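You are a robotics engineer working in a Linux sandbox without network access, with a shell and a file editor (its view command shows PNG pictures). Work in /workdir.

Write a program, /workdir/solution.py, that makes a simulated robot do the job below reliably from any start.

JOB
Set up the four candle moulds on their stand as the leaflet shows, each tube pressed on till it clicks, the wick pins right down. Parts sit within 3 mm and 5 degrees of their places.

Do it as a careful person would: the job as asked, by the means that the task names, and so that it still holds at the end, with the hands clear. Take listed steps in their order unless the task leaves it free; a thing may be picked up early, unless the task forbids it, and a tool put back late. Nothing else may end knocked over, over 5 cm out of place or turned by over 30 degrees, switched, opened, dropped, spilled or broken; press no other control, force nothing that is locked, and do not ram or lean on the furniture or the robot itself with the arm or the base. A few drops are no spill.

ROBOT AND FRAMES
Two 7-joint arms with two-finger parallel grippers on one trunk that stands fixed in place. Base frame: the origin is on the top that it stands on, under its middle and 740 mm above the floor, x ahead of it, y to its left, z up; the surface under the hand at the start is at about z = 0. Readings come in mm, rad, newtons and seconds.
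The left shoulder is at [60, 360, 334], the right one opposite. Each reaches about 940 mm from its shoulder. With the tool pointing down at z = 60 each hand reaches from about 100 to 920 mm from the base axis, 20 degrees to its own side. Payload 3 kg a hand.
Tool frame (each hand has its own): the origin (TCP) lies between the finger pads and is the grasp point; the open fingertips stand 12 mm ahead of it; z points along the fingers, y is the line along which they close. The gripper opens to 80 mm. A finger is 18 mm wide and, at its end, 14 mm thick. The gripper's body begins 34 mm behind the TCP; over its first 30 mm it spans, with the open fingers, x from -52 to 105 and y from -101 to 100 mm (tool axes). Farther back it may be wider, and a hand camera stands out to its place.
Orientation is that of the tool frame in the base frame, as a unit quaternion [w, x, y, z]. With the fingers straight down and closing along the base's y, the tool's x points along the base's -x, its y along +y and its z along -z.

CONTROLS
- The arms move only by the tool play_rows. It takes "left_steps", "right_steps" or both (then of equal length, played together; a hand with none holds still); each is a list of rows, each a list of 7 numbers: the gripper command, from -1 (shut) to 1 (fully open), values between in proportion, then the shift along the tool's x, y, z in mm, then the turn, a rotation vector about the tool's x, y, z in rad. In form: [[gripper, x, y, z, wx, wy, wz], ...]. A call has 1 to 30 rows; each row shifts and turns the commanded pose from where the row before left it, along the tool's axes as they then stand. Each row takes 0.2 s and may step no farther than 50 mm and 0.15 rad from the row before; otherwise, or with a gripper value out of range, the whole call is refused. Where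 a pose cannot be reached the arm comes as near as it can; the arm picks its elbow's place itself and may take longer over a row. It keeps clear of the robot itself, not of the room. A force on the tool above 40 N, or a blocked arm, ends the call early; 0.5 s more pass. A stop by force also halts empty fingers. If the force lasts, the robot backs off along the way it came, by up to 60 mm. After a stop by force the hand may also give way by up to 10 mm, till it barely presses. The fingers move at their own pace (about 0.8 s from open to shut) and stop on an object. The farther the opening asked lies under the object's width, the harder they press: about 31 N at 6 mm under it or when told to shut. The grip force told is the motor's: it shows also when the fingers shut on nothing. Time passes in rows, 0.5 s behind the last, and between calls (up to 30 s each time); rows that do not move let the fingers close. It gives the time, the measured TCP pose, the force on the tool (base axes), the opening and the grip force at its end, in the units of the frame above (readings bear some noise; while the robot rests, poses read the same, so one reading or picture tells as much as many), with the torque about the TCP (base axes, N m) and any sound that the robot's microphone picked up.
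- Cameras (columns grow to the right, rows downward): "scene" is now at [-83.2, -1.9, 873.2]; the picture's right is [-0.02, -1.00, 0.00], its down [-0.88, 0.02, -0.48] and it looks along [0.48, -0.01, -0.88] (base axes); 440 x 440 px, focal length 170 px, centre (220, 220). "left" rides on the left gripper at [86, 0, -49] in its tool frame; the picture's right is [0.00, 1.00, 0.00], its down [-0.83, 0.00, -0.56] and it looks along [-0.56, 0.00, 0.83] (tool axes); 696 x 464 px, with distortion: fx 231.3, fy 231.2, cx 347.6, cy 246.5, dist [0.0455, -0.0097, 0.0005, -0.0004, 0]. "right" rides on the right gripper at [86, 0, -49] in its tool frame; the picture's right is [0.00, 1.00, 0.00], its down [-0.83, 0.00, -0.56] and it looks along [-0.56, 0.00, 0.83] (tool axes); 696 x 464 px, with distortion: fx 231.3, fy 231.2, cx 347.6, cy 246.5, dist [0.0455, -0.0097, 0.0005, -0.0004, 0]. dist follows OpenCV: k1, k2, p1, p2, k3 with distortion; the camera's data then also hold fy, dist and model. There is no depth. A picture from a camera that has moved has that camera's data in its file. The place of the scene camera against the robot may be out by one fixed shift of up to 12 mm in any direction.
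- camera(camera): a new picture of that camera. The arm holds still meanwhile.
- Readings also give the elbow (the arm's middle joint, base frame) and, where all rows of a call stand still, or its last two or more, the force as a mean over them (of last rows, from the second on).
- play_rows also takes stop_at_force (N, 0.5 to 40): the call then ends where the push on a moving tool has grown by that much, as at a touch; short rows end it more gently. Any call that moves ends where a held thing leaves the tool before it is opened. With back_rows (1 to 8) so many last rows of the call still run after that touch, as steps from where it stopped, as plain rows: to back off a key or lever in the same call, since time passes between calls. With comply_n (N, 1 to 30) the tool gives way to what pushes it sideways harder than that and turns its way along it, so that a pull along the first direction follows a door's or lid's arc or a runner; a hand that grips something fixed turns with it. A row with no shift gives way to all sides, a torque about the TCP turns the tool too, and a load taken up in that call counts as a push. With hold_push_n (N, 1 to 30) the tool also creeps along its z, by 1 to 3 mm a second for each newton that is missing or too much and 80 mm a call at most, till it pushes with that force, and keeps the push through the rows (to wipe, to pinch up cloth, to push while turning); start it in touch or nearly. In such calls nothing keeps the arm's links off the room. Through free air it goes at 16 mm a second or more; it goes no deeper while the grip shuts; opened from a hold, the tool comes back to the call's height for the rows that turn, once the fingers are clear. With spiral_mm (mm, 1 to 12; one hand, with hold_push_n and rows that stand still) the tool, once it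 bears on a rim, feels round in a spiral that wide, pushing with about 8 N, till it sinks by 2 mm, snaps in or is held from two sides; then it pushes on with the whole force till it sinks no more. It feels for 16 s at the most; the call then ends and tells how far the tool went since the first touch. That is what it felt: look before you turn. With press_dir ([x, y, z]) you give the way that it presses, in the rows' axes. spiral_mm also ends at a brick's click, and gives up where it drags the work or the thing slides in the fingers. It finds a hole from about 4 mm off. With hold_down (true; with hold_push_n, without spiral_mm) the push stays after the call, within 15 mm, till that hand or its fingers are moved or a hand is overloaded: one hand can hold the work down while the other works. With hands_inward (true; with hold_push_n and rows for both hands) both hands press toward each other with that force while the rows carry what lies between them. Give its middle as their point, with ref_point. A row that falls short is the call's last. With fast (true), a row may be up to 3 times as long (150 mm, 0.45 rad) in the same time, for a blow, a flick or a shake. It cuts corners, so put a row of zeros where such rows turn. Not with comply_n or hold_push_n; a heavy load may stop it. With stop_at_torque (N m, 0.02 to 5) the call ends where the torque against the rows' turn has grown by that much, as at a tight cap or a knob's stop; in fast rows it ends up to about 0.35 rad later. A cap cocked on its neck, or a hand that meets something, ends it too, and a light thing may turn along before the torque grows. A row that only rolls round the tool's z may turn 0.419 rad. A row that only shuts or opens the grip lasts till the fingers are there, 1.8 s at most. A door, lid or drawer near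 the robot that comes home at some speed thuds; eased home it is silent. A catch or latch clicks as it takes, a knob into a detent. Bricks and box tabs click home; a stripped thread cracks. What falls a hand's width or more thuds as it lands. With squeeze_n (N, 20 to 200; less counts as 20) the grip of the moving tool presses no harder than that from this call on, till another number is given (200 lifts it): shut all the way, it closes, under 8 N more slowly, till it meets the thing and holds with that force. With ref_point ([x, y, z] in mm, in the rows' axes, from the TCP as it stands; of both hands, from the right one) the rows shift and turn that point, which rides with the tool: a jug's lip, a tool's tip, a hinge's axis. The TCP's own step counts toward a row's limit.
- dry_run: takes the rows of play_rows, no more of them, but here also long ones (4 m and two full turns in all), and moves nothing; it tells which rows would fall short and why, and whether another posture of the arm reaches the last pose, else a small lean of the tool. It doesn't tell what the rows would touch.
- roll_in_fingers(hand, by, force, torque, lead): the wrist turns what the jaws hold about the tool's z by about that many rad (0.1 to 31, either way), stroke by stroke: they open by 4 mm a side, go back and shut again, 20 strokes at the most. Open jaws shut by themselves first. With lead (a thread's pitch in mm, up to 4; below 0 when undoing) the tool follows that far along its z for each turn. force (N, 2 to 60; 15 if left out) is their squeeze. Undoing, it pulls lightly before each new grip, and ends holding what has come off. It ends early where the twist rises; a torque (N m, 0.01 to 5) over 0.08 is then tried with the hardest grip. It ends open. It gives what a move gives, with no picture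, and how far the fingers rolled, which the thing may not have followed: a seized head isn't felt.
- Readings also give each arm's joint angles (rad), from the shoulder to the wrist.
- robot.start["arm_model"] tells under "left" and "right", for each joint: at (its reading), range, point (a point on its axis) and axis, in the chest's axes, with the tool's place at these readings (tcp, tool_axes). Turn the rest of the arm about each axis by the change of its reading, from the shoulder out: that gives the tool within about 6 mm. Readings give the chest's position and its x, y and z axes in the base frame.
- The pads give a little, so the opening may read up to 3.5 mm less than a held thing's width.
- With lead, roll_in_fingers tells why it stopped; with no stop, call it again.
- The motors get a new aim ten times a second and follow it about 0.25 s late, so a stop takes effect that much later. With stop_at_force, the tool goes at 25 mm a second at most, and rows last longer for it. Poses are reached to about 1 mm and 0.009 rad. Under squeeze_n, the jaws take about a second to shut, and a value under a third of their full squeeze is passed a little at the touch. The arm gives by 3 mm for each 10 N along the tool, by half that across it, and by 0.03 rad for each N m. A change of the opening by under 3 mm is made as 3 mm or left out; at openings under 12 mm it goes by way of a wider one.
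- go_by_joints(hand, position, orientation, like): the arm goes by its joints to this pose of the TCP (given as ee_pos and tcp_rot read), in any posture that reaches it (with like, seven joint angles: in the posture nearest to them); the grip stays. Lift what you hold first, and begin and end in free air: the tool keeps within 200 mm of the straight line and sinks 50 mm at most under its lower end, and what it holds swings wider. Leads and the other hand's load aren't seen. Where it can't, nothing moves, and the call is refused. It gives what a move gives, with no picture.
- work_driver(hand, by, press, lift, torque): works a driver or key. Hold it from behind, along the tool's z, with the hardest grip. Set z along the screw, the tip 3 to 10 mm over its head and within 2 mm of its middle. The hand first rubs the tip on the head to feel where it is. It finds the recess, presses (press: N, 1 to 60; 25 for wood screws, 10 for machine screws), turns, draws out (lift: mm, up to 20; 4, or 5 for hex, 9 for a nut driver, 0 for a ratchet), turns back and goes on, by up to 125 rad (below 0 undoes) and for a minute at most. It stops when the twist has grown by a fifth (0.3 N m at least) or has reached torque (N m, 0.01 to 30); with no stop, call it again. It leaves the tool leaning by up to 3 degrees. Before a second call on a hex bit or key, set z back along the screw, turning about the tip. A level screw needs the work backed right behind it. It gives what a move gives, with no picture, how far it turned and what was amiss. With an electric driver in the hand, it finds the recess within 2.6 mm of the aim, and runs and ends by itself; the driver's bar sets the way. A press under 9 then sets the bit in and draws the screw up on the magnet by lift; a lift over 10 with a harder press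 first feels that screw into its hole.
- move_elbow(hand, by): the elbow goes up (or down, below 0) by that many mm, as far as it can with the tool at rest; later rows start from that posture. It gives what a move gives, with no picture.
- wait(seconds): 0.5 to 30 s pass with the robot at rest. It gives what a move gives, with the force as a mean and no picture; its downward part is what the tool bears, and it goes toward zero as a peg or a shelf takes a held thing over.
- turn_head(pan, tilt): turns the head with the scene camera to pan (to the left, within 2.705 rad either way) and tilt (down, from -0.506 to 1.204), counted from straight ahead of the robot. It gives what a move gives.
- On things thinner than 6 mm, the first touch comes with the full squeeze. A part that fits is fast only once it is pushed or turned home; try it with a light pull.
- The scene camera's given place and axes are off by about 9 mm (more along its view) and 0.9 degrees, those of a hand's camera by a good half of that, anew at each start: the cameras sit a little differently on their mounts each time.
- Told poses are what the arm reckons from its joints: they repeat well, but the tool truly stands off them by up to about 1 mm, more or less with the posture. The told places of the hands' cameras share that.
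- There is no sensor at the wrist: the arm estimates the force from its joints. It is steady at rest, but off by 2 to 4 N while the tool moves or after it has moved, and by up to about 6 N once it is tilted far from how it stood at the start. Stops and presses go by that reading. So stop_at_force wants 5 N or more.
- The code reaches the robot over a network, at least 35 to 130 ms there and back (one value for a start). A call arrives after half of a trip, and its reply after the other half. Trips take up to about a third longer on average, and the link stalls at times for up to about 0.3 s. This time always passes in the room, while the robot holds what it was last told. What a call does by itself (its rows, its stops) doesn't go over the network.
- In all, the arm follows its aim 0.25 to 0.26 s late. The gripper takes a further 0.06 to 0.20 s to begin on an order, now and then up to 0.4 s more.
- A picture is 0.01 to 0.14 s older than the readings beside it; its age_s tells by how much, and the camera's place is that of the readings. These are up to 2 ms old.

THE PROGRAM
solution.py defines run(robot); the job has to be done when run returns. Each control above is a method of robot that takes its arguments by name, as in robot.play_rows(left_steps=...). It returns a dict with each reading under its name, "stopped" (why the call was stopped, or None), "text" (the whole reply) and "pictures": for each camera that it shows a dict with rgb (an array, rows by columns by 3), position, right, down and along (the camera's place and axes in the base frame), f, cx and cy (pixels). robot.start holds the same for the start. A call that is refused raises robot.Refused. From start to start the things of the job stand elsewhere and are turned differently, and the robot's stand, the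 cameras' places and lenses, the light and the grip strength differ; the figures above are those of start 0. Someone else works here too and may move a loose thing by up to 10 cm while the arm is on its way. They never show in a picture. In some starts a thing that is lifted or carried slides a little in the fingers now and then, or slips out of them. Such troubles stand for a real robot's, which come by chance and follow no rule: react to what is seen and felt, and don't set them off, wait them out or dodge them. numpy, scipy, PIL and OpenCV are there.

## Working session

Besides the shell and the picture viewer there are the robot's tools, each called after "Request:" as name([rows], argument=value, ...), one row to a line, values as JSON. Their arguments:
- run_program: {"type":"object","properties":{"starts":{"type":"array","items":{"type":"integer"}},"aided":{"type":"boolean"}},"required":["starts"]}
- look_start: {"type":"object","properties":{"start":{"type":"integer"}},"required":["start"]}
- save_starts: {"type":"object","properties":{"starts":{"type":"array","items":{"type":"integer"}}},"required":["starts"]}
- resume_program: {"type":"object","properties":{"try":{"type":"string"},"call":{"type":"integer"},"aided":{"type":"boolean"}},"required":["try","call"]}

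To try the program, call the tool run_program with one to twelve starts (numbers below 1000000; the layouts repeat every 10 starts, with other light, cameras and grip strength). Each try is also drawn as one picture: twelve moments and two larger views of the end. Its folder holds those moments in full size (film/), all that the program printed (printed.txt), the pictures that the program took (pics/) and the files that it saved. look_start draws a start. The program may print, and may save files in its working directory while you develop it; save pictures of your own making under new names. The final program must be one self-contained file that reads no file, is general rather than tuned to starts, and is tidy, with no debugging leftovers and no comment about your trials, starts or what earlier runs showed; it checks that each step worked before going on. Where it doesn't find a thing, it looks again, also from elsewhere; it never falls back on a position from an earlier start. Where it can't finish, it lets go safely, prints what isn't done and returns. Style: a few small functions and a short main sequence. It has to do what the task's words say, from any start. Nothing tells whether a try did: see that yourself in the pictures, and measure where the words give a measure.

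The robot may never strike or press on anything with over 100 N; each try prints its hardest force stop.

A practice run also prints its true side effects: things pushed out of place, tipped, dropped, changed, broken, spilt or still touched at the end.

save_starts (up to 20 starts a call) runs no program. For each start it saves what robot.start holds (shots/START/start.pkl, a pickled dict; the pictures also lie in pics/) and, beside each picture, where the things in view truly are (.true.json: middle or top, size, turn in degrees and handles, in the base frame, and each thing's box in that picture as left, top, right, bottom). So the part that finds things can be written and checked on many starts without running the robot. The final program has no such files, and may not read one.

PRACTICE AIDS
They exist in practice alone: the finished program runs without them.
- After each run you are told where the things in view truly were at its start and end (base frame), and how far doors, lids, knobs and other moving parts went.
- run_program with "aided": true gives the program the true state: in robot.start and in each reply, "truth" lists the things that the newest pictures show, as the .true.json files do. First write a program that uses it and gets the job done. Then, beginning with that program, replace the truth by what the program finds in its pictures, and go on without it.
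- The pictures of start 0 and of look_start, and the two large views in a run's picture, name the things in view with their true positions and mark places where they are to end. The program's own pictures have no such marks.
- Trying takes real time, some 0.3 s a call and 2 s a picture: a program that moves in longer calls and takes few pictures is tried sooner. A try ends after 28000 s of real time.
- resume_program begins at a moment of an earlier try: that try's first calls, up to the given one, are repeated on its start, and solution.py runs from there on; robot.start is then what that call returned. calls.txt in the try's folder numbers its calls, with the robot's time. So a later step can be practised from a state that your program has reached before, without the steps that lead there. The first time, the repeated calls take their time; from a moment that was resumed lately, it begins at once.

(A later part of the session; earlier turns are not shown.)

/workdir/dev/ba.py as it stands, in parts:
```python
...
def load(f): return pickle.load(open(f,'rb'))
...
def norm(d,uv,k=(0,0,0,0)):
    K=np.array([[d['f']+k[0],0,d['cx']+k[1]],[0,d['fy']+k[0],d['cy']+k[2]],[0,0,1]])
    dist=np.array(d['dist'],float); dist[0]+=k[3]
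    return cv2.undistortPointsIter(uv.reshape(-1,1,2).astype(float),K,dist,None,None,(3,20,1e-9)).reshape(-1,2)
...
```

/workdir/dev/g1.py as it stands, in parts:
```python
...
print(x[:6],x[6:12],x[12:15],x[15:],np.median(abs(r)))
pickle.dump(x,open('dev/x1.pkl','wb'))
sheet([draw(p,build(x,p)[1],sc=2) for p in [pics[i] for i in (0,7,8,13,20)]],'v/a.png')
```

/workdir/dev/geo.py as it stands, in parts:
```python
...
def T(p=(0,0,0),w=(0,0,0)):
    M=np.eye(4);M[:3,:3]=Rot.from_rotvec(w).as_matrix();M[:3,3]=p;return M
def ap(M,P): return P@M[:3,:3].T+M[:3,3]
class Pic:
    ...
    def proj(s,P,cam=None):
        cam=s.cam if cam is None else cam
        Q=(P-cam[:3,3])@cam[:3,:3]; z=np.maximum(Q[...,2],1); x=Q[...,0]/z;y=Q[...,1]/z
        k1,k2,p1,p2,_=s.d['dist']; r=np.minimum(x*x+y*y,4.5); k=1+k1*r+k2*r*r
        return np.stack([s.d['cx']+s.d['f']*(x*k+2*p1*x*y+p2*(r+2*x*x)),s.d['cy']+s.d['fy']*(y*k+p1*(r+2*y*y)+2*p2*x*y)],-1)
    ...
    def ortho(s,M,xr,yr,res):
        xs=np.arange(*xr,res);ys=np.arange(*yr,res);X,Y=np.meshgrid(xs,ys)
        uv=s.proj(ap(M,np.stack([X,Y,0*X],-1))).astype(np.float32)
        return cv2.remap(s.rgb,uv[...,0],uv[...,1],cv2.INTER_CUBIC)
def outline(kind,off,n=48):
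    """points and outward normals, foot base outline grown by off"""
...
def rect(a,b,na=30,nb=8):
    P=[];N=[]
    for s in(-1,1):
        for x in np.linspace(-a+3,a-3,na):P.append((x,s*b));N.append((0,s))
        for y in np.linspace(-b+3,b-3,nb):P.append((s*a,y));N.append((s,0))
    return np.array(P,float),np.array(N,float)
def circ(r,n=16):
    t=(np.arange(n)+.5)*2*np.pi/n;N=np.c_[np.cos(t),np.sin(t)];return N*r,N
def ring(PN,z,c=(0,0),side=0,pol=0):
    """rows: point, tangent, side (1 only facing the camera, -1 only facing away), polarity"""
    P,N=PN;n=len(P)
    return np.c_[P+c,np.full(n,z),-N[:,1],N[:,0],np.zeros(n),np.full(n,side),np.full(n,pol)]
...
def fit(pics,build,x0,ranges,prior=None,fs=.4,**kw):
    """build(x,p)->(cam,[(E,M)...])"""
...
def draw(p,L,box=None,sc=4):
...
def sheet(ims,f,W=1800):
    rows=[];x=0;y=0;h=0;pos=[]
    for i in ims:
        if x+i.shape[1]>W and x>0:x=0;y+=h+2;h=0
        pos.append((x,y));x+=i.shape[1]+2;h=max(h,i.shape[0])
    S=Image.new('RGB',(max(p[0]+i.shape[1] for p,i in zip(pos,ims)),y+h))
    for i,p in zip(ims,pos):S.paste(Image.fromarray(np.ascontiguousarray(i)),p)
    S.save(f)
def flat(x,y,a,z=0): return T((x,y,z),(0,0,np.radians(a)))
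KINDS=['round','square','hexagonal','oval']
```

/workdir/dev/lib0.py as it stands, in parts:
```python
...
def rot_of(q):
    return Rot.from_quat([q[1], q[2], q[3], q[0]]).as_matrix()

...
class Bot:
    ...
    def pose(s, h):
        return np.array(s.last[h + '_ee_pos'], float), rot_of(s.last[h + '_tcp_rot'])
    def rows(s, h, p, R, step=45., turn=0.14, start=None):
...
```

View /workdir/v/a.png

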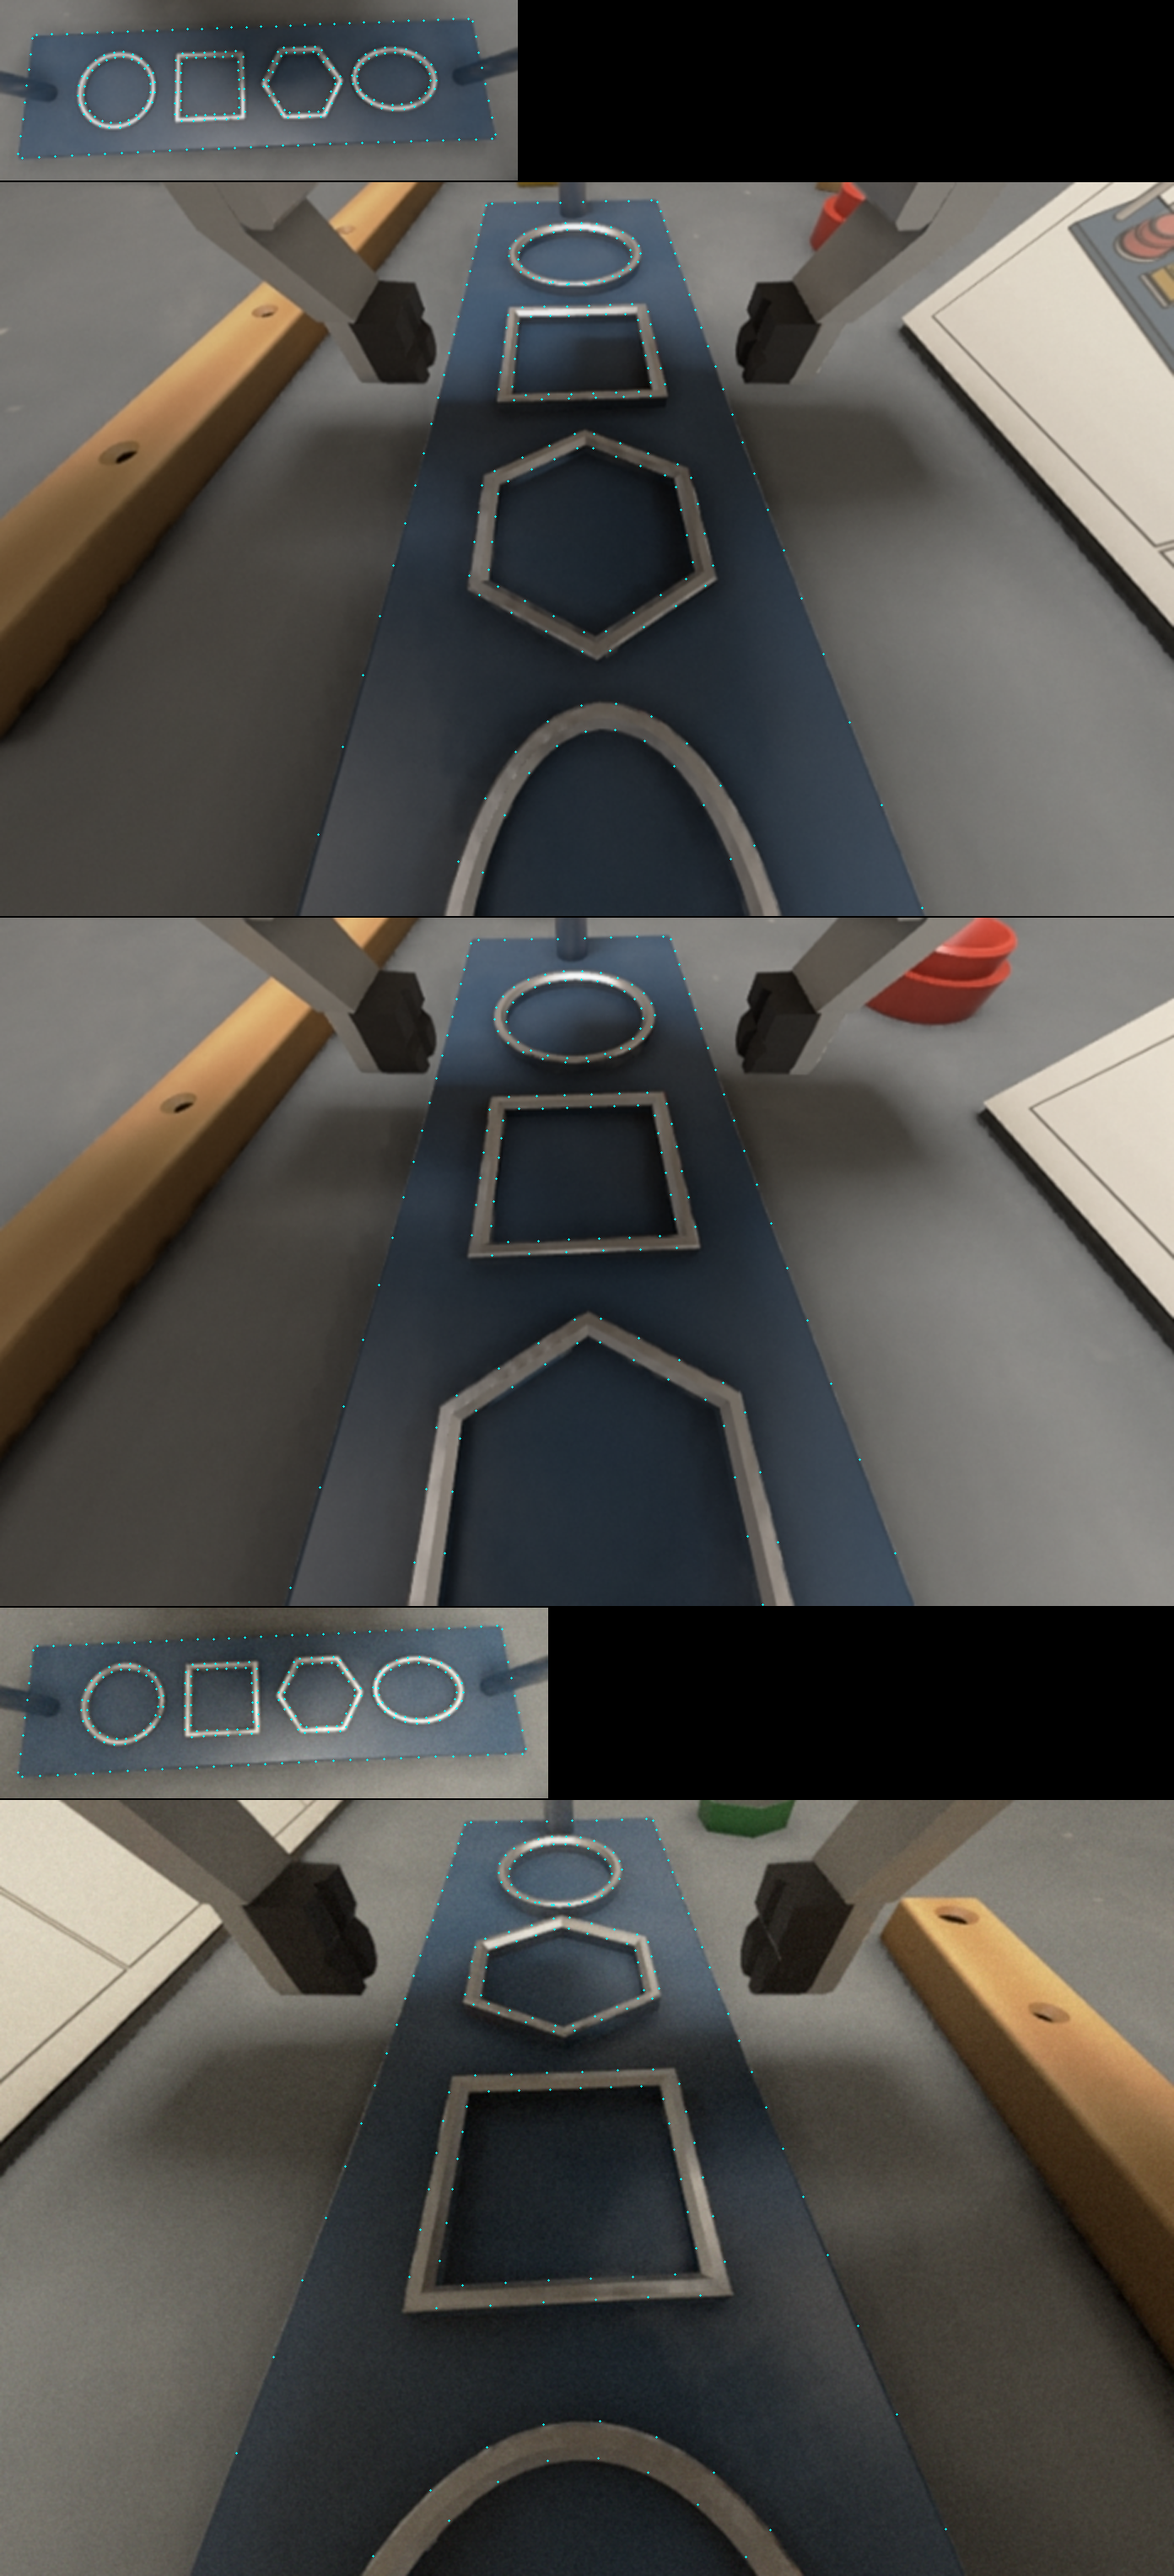

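```bash
cd /workdir; cat > dev/g2.py <<'EOF'
import sys;sys.path.insert(0,'dev')
from geo import *
from functools import lru_cache
files=sorted(glob.glob('runs/005_start0/p*.pkl'))
pics=[Pic(f) for f in files]
x1=pickle.load(open('dev/x1.pkl','rb'))
@lru_cache(50)
def stand(g):
    zp,zr,oo,oi,zi=g
    E=[ring(rect(180,48),zp,side=-1)]
    for k,c in zip(KINDS,(-108,-36,36,108)):
        E+=[ring(outline(k,oo,24),zr,(c,0),pol=1),ring(outline(k,oi,24),zi,(c,0),pol=-1)]
    return np.concatenate(E)
S=flat(*x1[12:15]);g=np.array([10,15.6,4.5,.7,14])
X={'right':T(x1[:3],np.radians(x1[3:6])),'left':T(x1[6:9],np.radians(x1[9:12]))}
sp=[p for p in pics if p.name.endswith('_s.pkl')]
for p in pics:p.d6=np.zeros(6)
for it in range(3):
    for p in sp:
        p.d6,r=fit([p],lambda x,p:(p.told@X[p.h]@T(x[:3],np.radians(x[3:])),[(stand(tuple(g)),S)]),p.d6,[3,2,2],prior=lambda x:x*np.r_[.2,.2,.2,1,1,1])
        if it==2: print(p.name,p.cam[:3,3].round(0),'world shift',p.cam[:3,:3]@p.d6[:3],'rot',p.cam[:3,:3]@p.d6[3:],'med',np.median(abs(r)).round(2))
    close=[p for p in sp if p.cam[2,3]<170]
    def build(x,p):
        d=x[5+6*close.index(p):][:6]
        return p.told@X[p.h]@T(d[:3],np.radians(d[3:])),[(stand(tuple(x[:5])),S)]
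    x,r=fit(close,build,np.r_[g,np.concatenate([p.d6 for p in close])],[2,2],prior=lambda x:np.r_[(x[0]-10)*30,x[5:]*np.tile([.2,.2,.2,1,1,1],len(close))])
    g=x[:5];print(g,np.median(abs(r)))
pickle.dump((X,S,{p.name:p.d6 for p in pics}),open('dev/x2.pkl','wb'))
EOF
time python3 dev/g2.py
cat >> dev/geo.py <<'EOF'
def calibrated(pattern):
    X,S,D=pickle.load(open('dev/x2.pkl','rb'));out=[]
    for f in sorted(glob.glob(pattern)):
        p=Pic(f);d=D.get(p.name,np.zeros(6)) if '005_' in f else np.zeros(6)
        p.cam=p.cam0=p.told@X[p.h]@T(d[:3],np.radians(d[3:]));out.append(p)
    return out
def crop(p,P,r,sc):
    u=p.proj(np.array(P,float));x,y=int(u[0]),int(u[1]);x0,y0=max(0,x-r),max(0,y-r)
    return cv2.resize(p.rgb[y0:y+r,x0:x+r],None,fx=sc,fy=sc,interpolation=cv2.INTER_CUBIC)[::-1,::-1]
EOF
cat > dev/g3.py <<'EOF'
import sys;sys.path.insert(0,'dev')
from geo import *
from functools import lru_cache
pics=calibrated('runs/005_start0/p*.pkl')+calibrated('runs/003_start0/p1[2-8]*.pkl')
@lru_cache(200)
def foot(k,g):
    ob,zb,os_,zc,ot,oi=g
    return np.concatenate([ring(outline(k,ob,24),0,side=1),ring(outline(k,ob,24),zb,side=1),ring(outline(k,os_,24),zb,side=1),ring(outline(k,os_,24),zc,side=1),ring(outline(k,ot,24),26),ring(outline(k,oi,24),26)])
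g0=np.array([0,15,-4,24,-5,-6.5])
ims=[]
for k,pose in (('square',(297,291,-84)),('round',(466,178,-63)),('oval',(412,369,-86))):
    P=np.r_[pose[:2],13]
    use=[p for p in pics if np.linalg.norm(p.cam[:3,3]-P)<(230 if k!='round' else 260) and 30<p.proj(P)[0]<666 and 30<p.proj(P)[1]<300 and (P-p.cam[:3,3])@p.cam[:3,2]>30]
    def build(x,p):
        i=use.index(p);return T(x[9+3*i:][:3])@p.cam0,[(foot(k,tuple(x[3:9])),flat(*x[:3]))]
    x=np.r_[pose,g0,np.zeros(3*len(use))]
    x,r=fit(use,build,x,[4,3],prior=lambda x:np.r_[(x[3:9]-g0)*3,x[9:]*2,(x[2]-pose[2])*.01])
    x,r=fit(use,build,x,[2.5,2,1.5,1.5],prior=lambda x:np.r_[(x[3:9]-g0)*.05,x[9:]*1,(x[2]-pose[2])*.01])
    print(k,len(use),x[:9],np.median(abs(r)))
    use2=sorted(use,key=lambda p:np.linalg.norm(p.cam[:3,3]-P))[:2]
    ims+=[draw(p,build(x,p)[1],sc=3 if k=='square' else 5) for p in use2]
sheet(ims,'v/a.png')
EOF
python3 dev/g3.py
```

```text
[10.   15.58  4.68  0.48 14.52] 0.1744203528949746
[10.   15.58  4.69  0.48 14.53] 0.17361970212295483
p00_right_s.pkl [276.  34. 320.] world shift [0.57 0.53 0.01] rot [-0.08  0.03 -0.02] med 0.14
p01_right_s.pkl [233.  34. 243.] world shift [0.14 0.38 0.16] rot [ 0.   -0.1  -0.02] med 0.11
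p02_right_s.pkl [265.  87. 266.] world shift [ 0.23 -0.43  0.39] rot [ 0.05 -0.04  0.05] med 0.16
p03_right_s.pkl [268. -20. 267.] world shift [-0.11  1.03  0.35] rot [-0.17 -0.05 -0.1 ] med 0.14
p04_right_s.pkl [323. -29. 310.] world shift [-0.13 -0.27  0.13] rot [ 0.05 -0.1  -0.  ] med 0.14
p05_right_s.pkl [323. -52. 243.] world shift [0.08 0.32 0.27] rot [-0.03 -0.05  0.01] med 0.12
p06_right_s.pkl [322. -52. 153.] world shift [-0.35  0.13  0.53] rot [-0.08 -0.13 -0.01] med 0.12
p07_right_s.pkl [322. -53.  98.] world shift [-0.37 -0.03  0.41] rot [-0.05 -0.2   0.01] med 0.17
p08_right_s.pkl [321.   3.  98.] world shift [-0.38  0.05  0.47] rot [-0.14 -0.22 -0.06] med 0.21
p10_right_s.pkl [377. -18. 267.] world shift [-0.65 -0.29  0.47] rot [ 0.04 -0.19  0.07] med 0.19
p11_right_s.pkl [398.  35. 268.] world shift [ 0.44 -1.02 -0.08] rot [ 0.18  0.02 -0.03] med 0.17
p12_right_s.pkl [407.  15. 249.] world shift [-0.23 -1.37 -0.16] rot [ 0.17 -0.08 -0.1 ] med 0.2
p13_right_s.pkl [336. -52. 252.] world shift [-0.2   0.48  0.91] rot [-0.18 -0.05  0.02] med 0.15
p22_left_s.pkl [278.  28. 301.] world shift [-0.59  0.73  0.2 ] rot [-0.1  -0.05 -0.04] med 0.18
p23_left_s.pkl [239.  28. 226.] world shift [-1.14  1.14  0.27] rot [-0.11 -0.1  -0.14] med 0.15
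p24_left_s.pkl [275. -20. 251.] world shift [-1.17  0.53  0.74] rot [-0.03 -0.1  -0.12] med 0.2
p25_left_s.pkl [266.  80. 249.] world shift [-0.41 -0.02  0.39] rot [-0.02 -0.06  0.  ] med 0.15
p26_left_s.pkl [315.  96. 291.] world shift [ 0.36 -0.42  0.19] rot [-0.02  0.16  0.04] med 0.18
p27_left_s.pkl [315. 113. 227.] world shift [-0.32 -0.09  0.2 ] rot [-0.01 -0.05 -0.01] med 0.14
p28_left_s.pkl [315. 114. 136.] world shift [-0.44 -0.23  0.59] rot [ 0.11 -0.24 -0.02] med 0.17
p29_left_s.pkl [315. 113.  81.] world shift [-0.26 -0.31  0.26] rot [ 0.07 -0.19 -0.04] med 0.19
p30_left_s.pkl [315.  57.  82.] world shift [-0.39 -0.13  0.3 ] rot [ 0.08 -0.26  0.01] med 0.21
p31_left_s.pkl [368.  89. 250.] world shift [-0.37 -1.08  0.57] rot [ 0.16 -0.04 -0.07] med 0.2
p32_left_s.pkl [393.  40. 250.] world shift [-0.41 -1.27  0.37] rot [0.21 0.01 0.  ] med 0.18
p33_left_s.pkl [400.  52. 233.] world shift [-1.46 -0.91  1.38] rot [ 0.13 -0.35 -0.  ] med 0.18
p34_left_s.pkl [324. 113. 236.] world shift [-0.46 -0.32 -0.15] rot [-0.08 -0.09  0.01] med 0.15
[10.   15.58  4.68  0.48 14.53] 0.17129325710287568
square 4 [297.41 291.02 -83.87  -0.82  15.45  -5.27  24.07  -4.64  -6.67] 0.16102048722713802
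round 0 [466.  178.  -63.    0.   15.   -4.   24.   -5.   -6.5] 0.0
oval 0 [412.  369.  -86.    0.   15.   -4.   24.   -5.   -6.5] 0.0
real	0m5.100s
user	0m5.312s
sys	0m0.365s
```

```bash
cd /workdir; sed -i "s/<(230 if k!='round' else 260) and 30<p.proj(P)\[0\]<666 and 30<p.proj(P)\[1\]<300/<(240 if k=='square' else 290) and 30<p.proj(P)[0]<666 and 30<p.proj(P)[1]<420/" dev/g3.py; python3 dev/g3.py
```

```text
square 4 [297.41 291.02 -83.87  -0.82  15.45  -5.27  24.07  -4.64  -6.67] 0.16102048722713802
round 8 [466.11 178.03 -65.44  -0.81  16.28  -5.2   24.78  -4.55  -4.56] 0.12899696485060566
oval 7 [413.   369.61 -88.36   0.78  15.35  -3.58  24.    -6.67  -6.67] 0.26559262068129985
```

View /workdir/v/a.png

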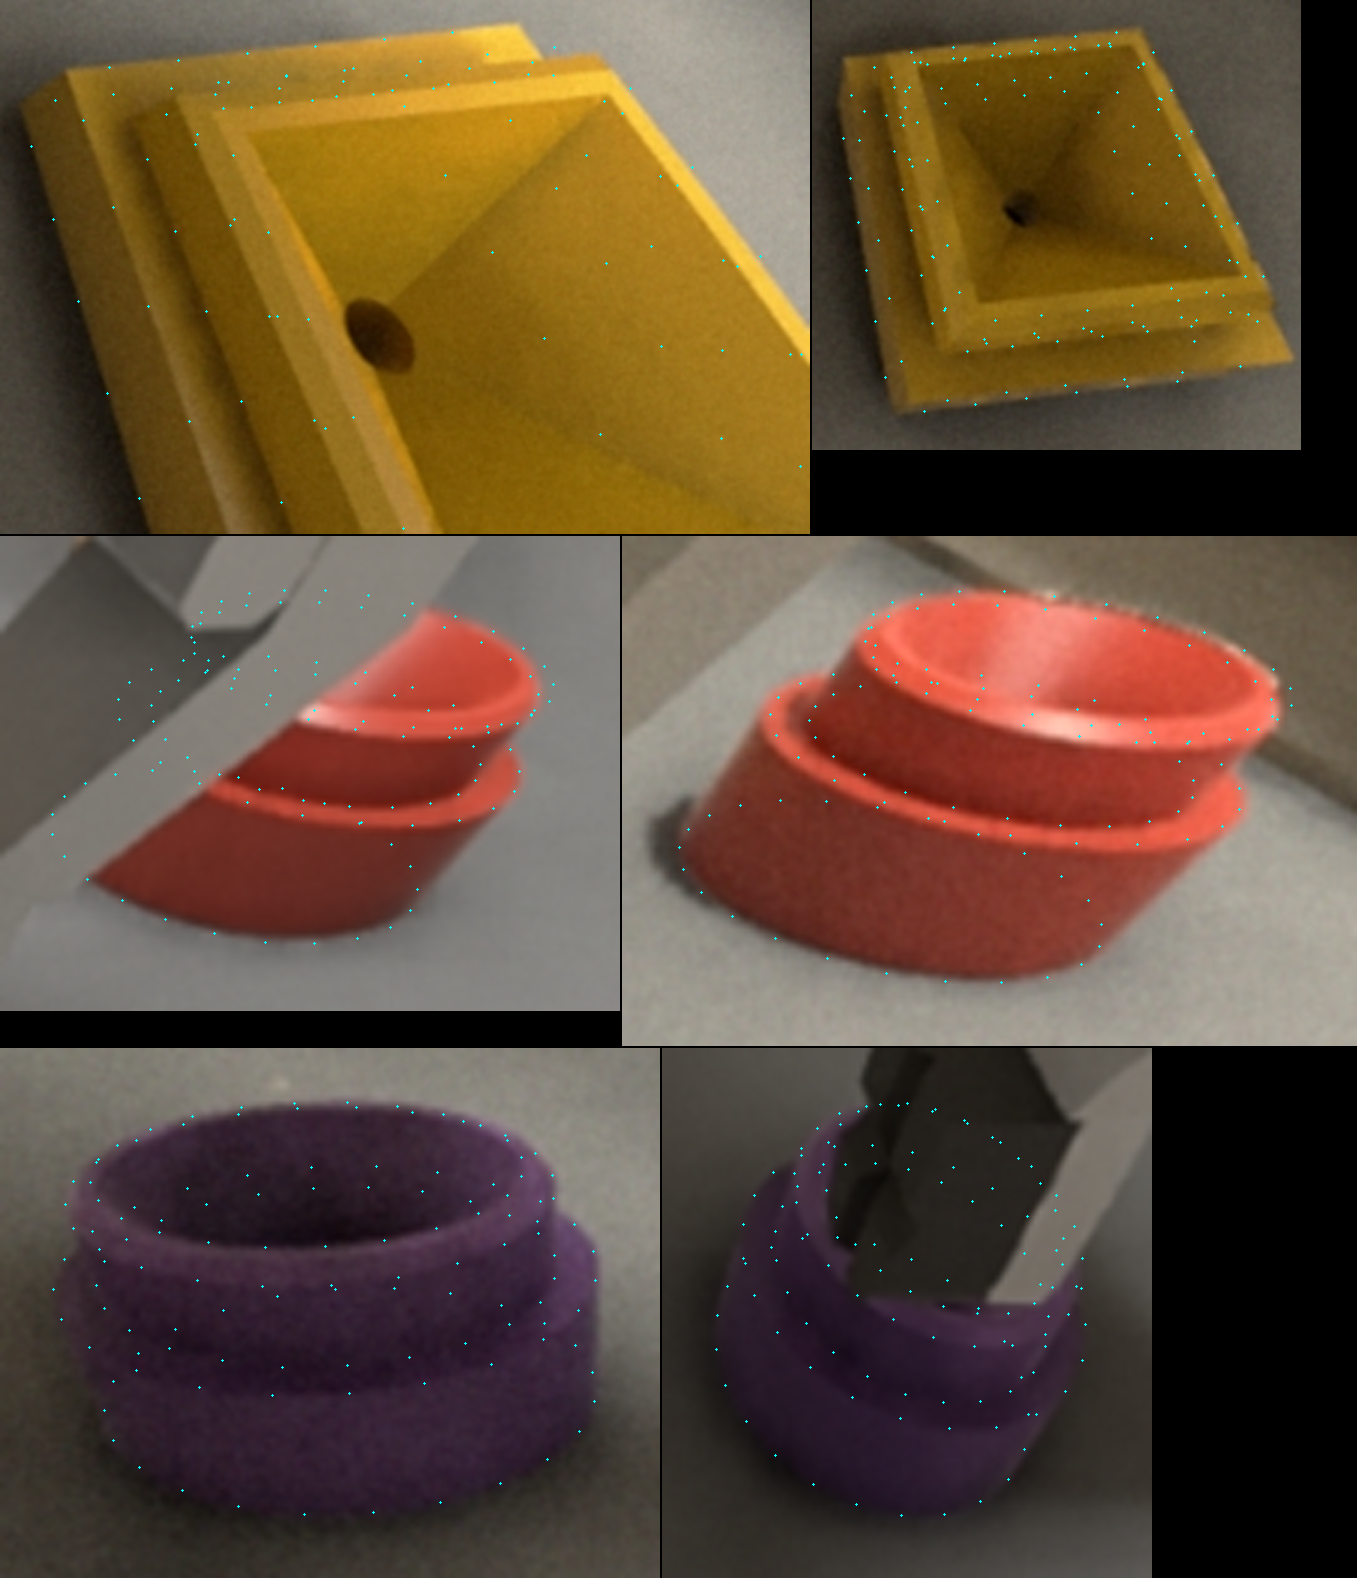

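```bash
cd /workdir; sed -i "s/g0=np.array(\[0,15,-4,24,-5,-6.5\])/g0=np.array([0,16,-4.4,24,-6.2,-8])/; s/(x\[3:9\]-g0)\*.05/(x[3:9]-g0)*np.r_[30,.1,.1,.1,.1,.1]/; s/\[2.5,2,1.5,1.5\]/[2,1.5,1.5]/; s/(x\[3:9\]-g0)\*3,/(x[3:9]-g0)*30,/" dev/g3.py; python3 dev/g3.py
cat > dev/g4.py <<'EOF'
import sys;sys.path.insert(0,'dev')
from geo import *
from functools import lru_cache
pics=calibrated('runs/005_start0/p*.pkl')+calibrated('runs/003_start0/p1*.pkl')
@lru_cache(200)
def tube(k,g):
    oo,oi,ob,zb=g
    return np.concatenate([ring(outline(k,oo,24),80,pol=1),ring(outline(k,oi,24),80,pol=-1),ring(outline(k,ob,24),0,side=1),ring(outline(k,ob,24),zb,side=1)])
g0=np.array([-1,-4,-.8,8])
ims=[]
for k,pose in (('square',(365,-338,-111)),('round',(192,-282,-105)),('oval',(246,-287,-84)),('hexagonal',(227,-177,-87))):
    P=np.r_[pose[:2],60]
    use=[p for p in pics if np.linalg.norm(p.cam0[:3,3]-P)<260 and 30<p.proj(P)[0]<666 and 30<p.proj(P)[1]<400 and (P-p.cam[:3,3])@p.cam[:3,2]>30]
    def build(x,p):
        i=use.index(p);return T(x[7+3*i:][:3])@p.cam0,[(tube(k,tuple(x[3:7])),flat(*x[:3]))]
    x=np.r_[pose,g0,np.zeros(3*len(use))]
    x,r=fit(use,build,x,[4,3],prior=lambda x:np.r_[(x[3:7]-g0)*30,x[7:]*2,(x[2]-pose[2])*.01])
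    x,r=fit(use,build,x,[3,2,1.5],prior=lambda x:np.r_[(x[3:7]-g0)*.05,x[7:]*1,(x[2]-pose[2])*.01])
    print(k,len(use),x[:7],np.median(abs(r)))
    use2=sorted(use,key=lambda p:np.linalg.norm(p.cam[:3,3]-P))[:2]
    ims+=[draw(p,build(x,p)[1],sc=3) for p in use2]
sheet(ims,'v/b.png')
# bar
@lru_cache(200)
def bar(g):
    a,b,h,R,r,zr,q,zq,Q=g
    E=[ring(rect(a,b,30,4),14,side=-1),ring(rect(a,b,30,4),0,side=1)]
    for c in(-h,h):E+=[ring(circ(R),14,(c,0)),ring(circ(r),zr,(c,0),side=-1)]
    for c in(-108,-36,36,108):E+=[ring(circ(Q),14,(c,0)),ring(circ(q),zq,(c,0),side=-1)]
    return np.concatenate(E)
g0=np.array([176,13,162,7,5,12,2.5,12,4.5])
use=[p for p in pics if 'bar' in p.name]
def build(x,p):
    i=use.index(p);return T(x[12+3*i:][:3])@p.cam0,[(bar(tuple(x[3:12])),flat(*x[:3]))]
x=np.r_[203,129,-95,g0,np.zeros(3*len(use))]
x,r=fit(use,build,x,[5,3],prior=lambda x:np.r_[(x[3:12]-g0)*np.r_[30,30,.1,30,30,30,30,30,30],x[12:]*2])
x,r=fit(use,build,x,[3,2,1.5],prior=lambda x:np.r_[(x[3:12]-g0)*.1,x[12:]*1])
print('bar',x[:12],np.median(abs(r)))
p=use[2];ims=[draw(p,build(x,p)[1],box=(290,130,420,400),sc=4)]
S=pickle.load(open('dev/x2.pkl','rb'))[1]
def post(z1,r1,r2,h): return np.concatenate([ring(circ(r1),10,(h,0),side=1),ring(circ(r1),z1,(h,0)),ring(circ(r2),z1,(h,0)),ring(circ(r2),138,(h,0)),ring(circ(r2-1.5),140,(h,0))])
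for p in sorted(pics,key=lambda p:np.linalg.norm(p.cam0[:3,3]-ap(S,np.array([-162,0,130.]))))[:14]:
    u=p.proj(ap(S,np.array([-162,0,130.])))
    if 30<u[0]<666 and 30<u[1]<440 and len(ims)<6: ims.append(draw(p,[(post(120,7,4,-162),S)],box=(int(u[0])-30,int(u[1])-30,int(u[0])+30,int(u[1])+30),sc=8))
sheet(ims,'v/c.png')
EOF
python3 dev/g4.py
```

```text
square 4 [296.79 290.4  -83.93  -0.    15.4   -4.45  23.99  -5.8   -7.56] 0.14490454033178918
round 8 [466.28 178.54 -66.11   0.    13.91  -4.65  22.29  -7.05  -7.06] 0.16416337671864428
oval 7 [412.32 368.66 -85.87  -0.    15.19  -4.49  23.64  -7.53  -7.53] 0.19017444091612437
square 4 [ 364.26 -337.42 -111.11   -1.07   -4.02   -0.68   12.1 ] 0.15085005845842053
round 5 [ 191.02 -281.87 -104.78   -1.2    -4.18   -0.98   11.47] 0.13154050051904553
oval 6 [ 245.   -287.13  -83.62   -1.05   -4.21   -0.83   11.82] 0.13183733005197523
hexagonal 5 [ 225.82 -177.5   -86.45   -1.22   -4.09   -0.8    11.66] 0.13818657988733085
bar [202.77 129.   -94.37 177.2   13.   161.91   4.35   4.4   13.89   2.04  13.91   2.05] 0.17879750074784587
```

View /workdir/v/b.png

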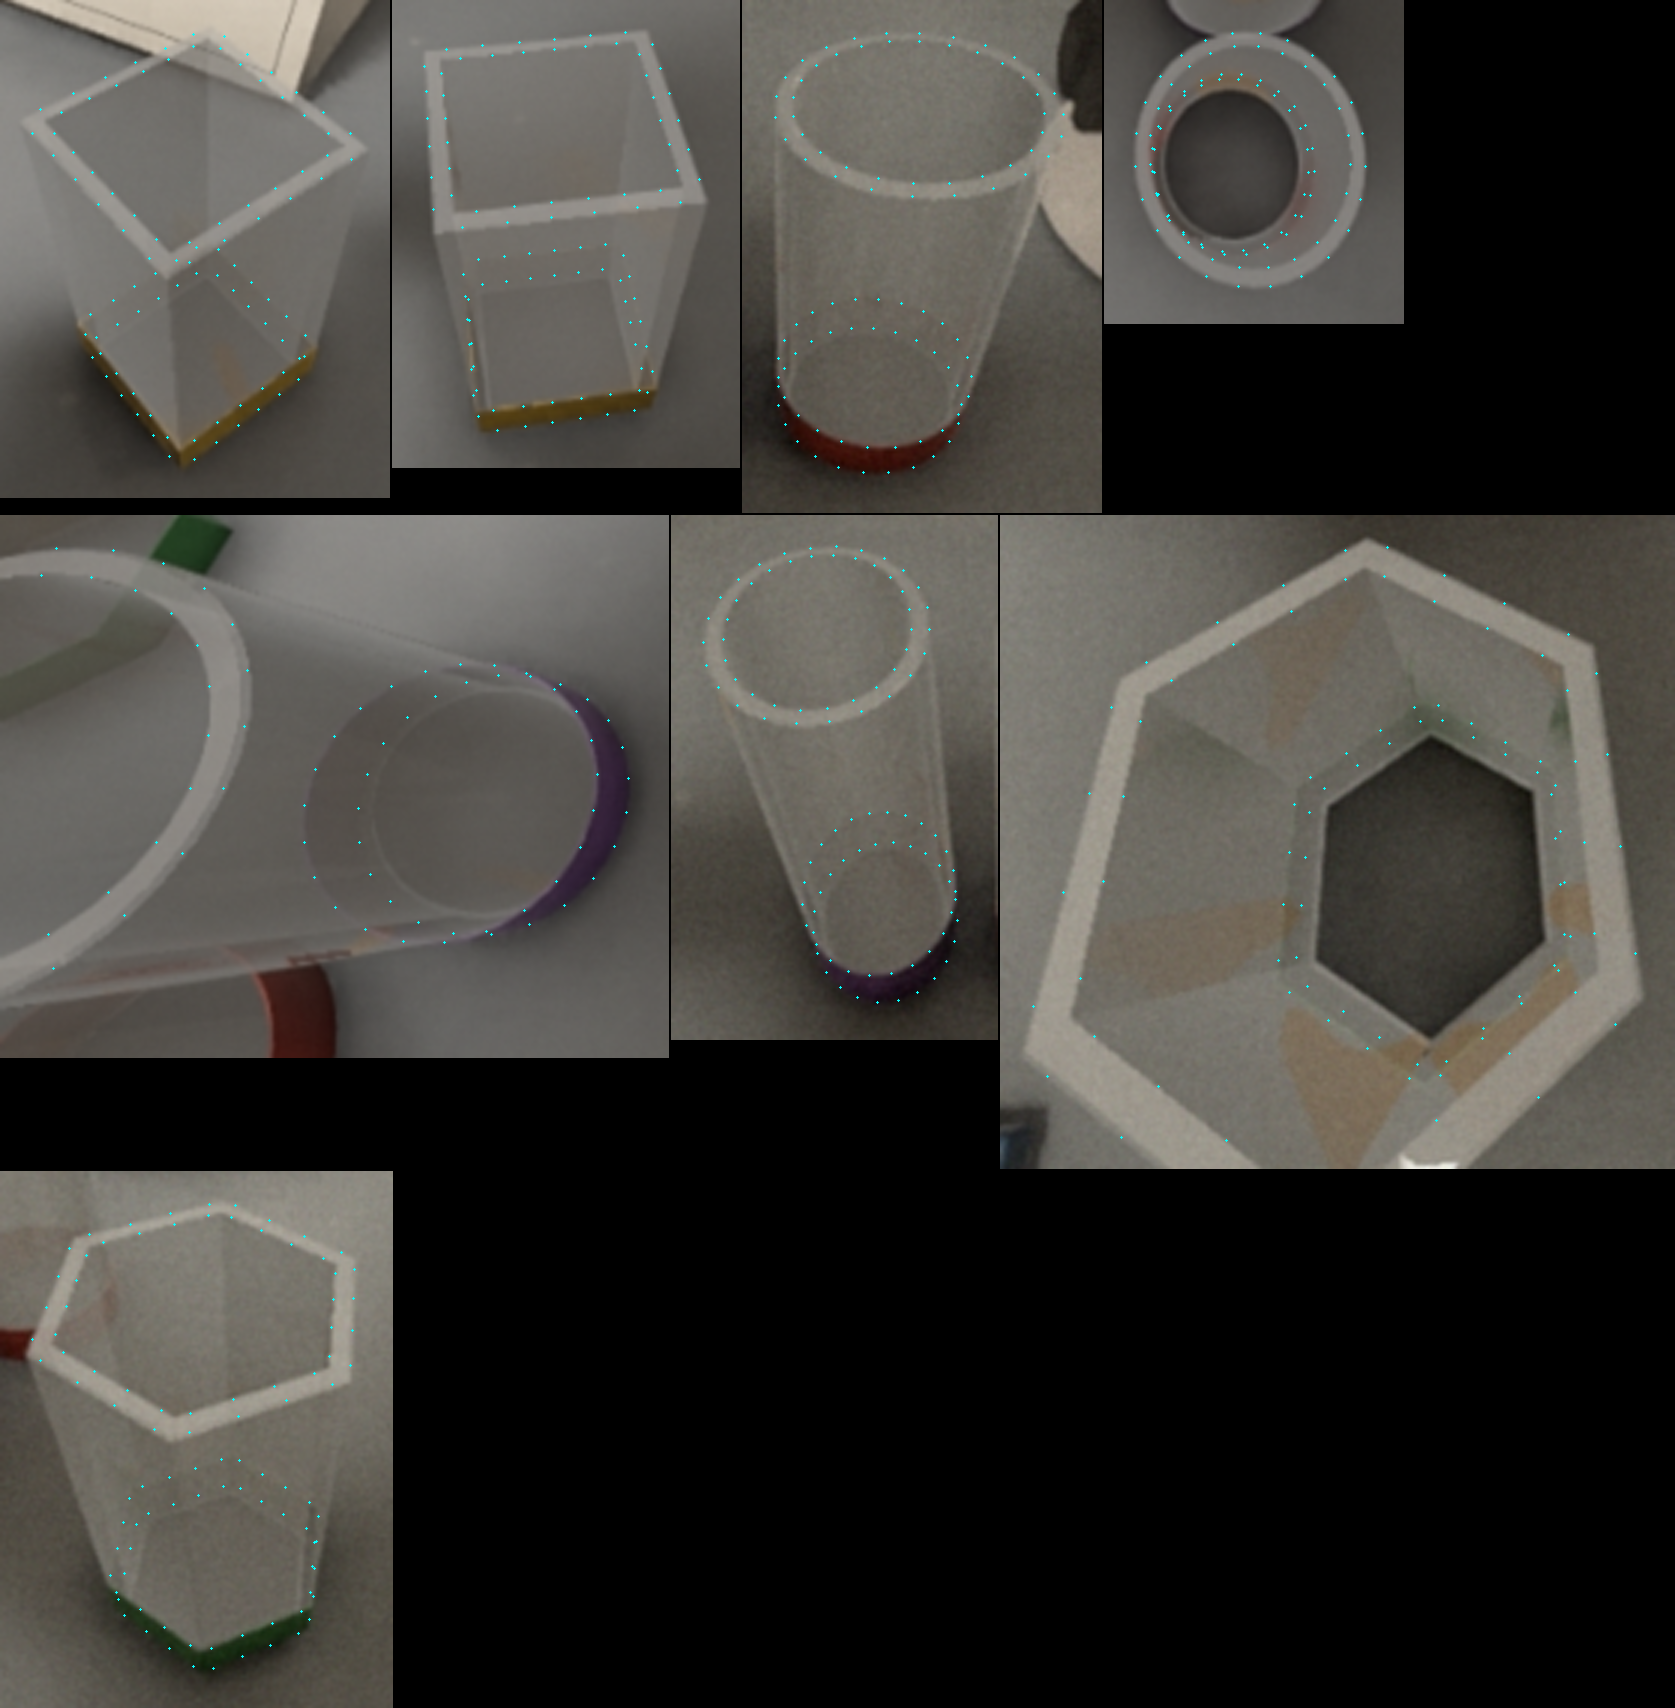

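View /workdir/v/c.png

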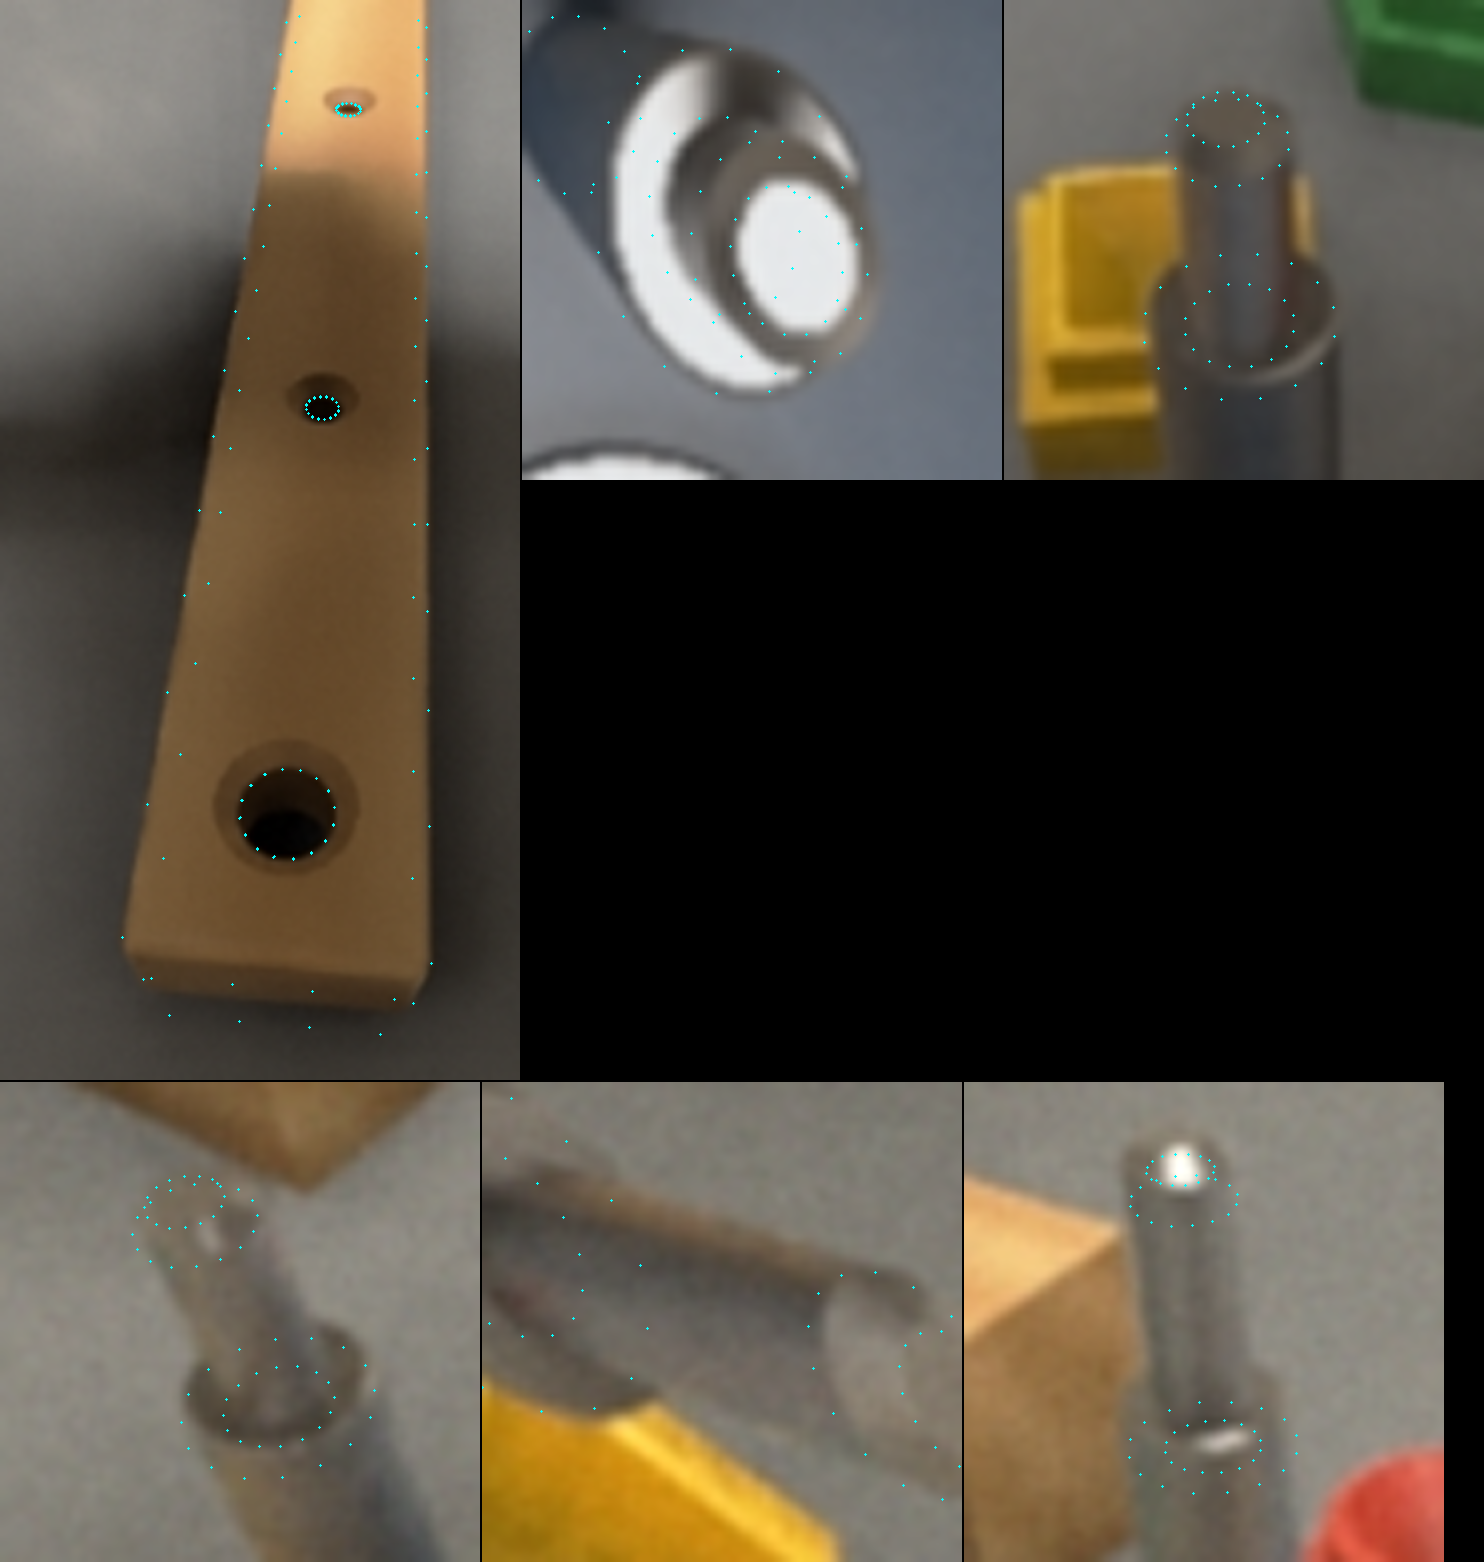

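```bash
cd /workdir; cat > dev/g5.py <<'EOF'
import sys;sys.path.insert(0,'dev')
from geo import *
from lib0 import rot_of
pics=calibrated('runs/004_start0/p*.pkl')
def tool(p,h):
    M=np.eye(4);M[:3,:3]=rot_of(p.d['read'][h+'_tcp_rot']);M[:3,3]=p.d['read'][h+'_ee_pos'];return M
def grid(im,xr,yr,res,step=20):
    im=im.copy()
    for x in range(int(np.ceil(xr[0]/step))*step,xr[1],step):
        u=int((x-xr[0])/res);cv2.line(im,(u,0),(u,im.shape[0]),(0,255,255) if x else (255,0,0),1);cv2.putText(im,str(x),(u+2,12),0,.4,(255,255,0))
    for y in range(int(np.ceil(yr[0]/step))*step,yr[1],step):
        v=int((y-yr[0])/res);cv2.line(im,(0,v),(im.shape[1],v),(0,255,255) if y else (255,0,0),1);cv2.putText(im,str(y),(2,v-2),0,.4,(255,255,0))
    return im
ims=[]
XZ=np.array([[1,0,0,0],[0,0,-1,0],[0,1,0,0],[0,0,0,1.]]);YZ=np.array([[0,0,1,0],[1,0,0,0],[0,1,0,0],[0,0,0,1.]])
for i,A,off in((0,XZ,0),(4,XZ,0),(2,YZ,-30),(5,YZ,-9)):
    p=pics[i];M=tool(p,'right')@A@T((0,0,off));xr=(-125,125);yr=(-200,30)
    im=p.ortho(M,xr,yr,.3);ims.append(cv2.addWeighted(im,.7,grid(im,xr,yr,.3),.3,0))
    print(i,ap(np.linalg.inv(tool(p,'right')),p.cam[:3,3]))
sheet(ims,'v/a.png')
sheet([cv2.convertScaleAbs(cv2.resize(pics[8].rgb[290:464,270:430],None,fx=5,fy=5,interpolation=cv2.INTER_CUBIC),alpha=2.2),cv2.convertScaleAbs(cv2.resize(pics[0].rgb[330:464,170:310],None,fx=6,fy=6,interpolation=cv2.INTER_CUBIC),alpha=2.2)],'v/b.png')
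EOF
python3 dev/g5.py
```

```text
0 [  7.09 309.04 -32.35]
4 [  -6.18 -308.77  -30.95]
2 [-308.72    8.75  -32.11]
5 [-308.76   10.49  -32.61]
```

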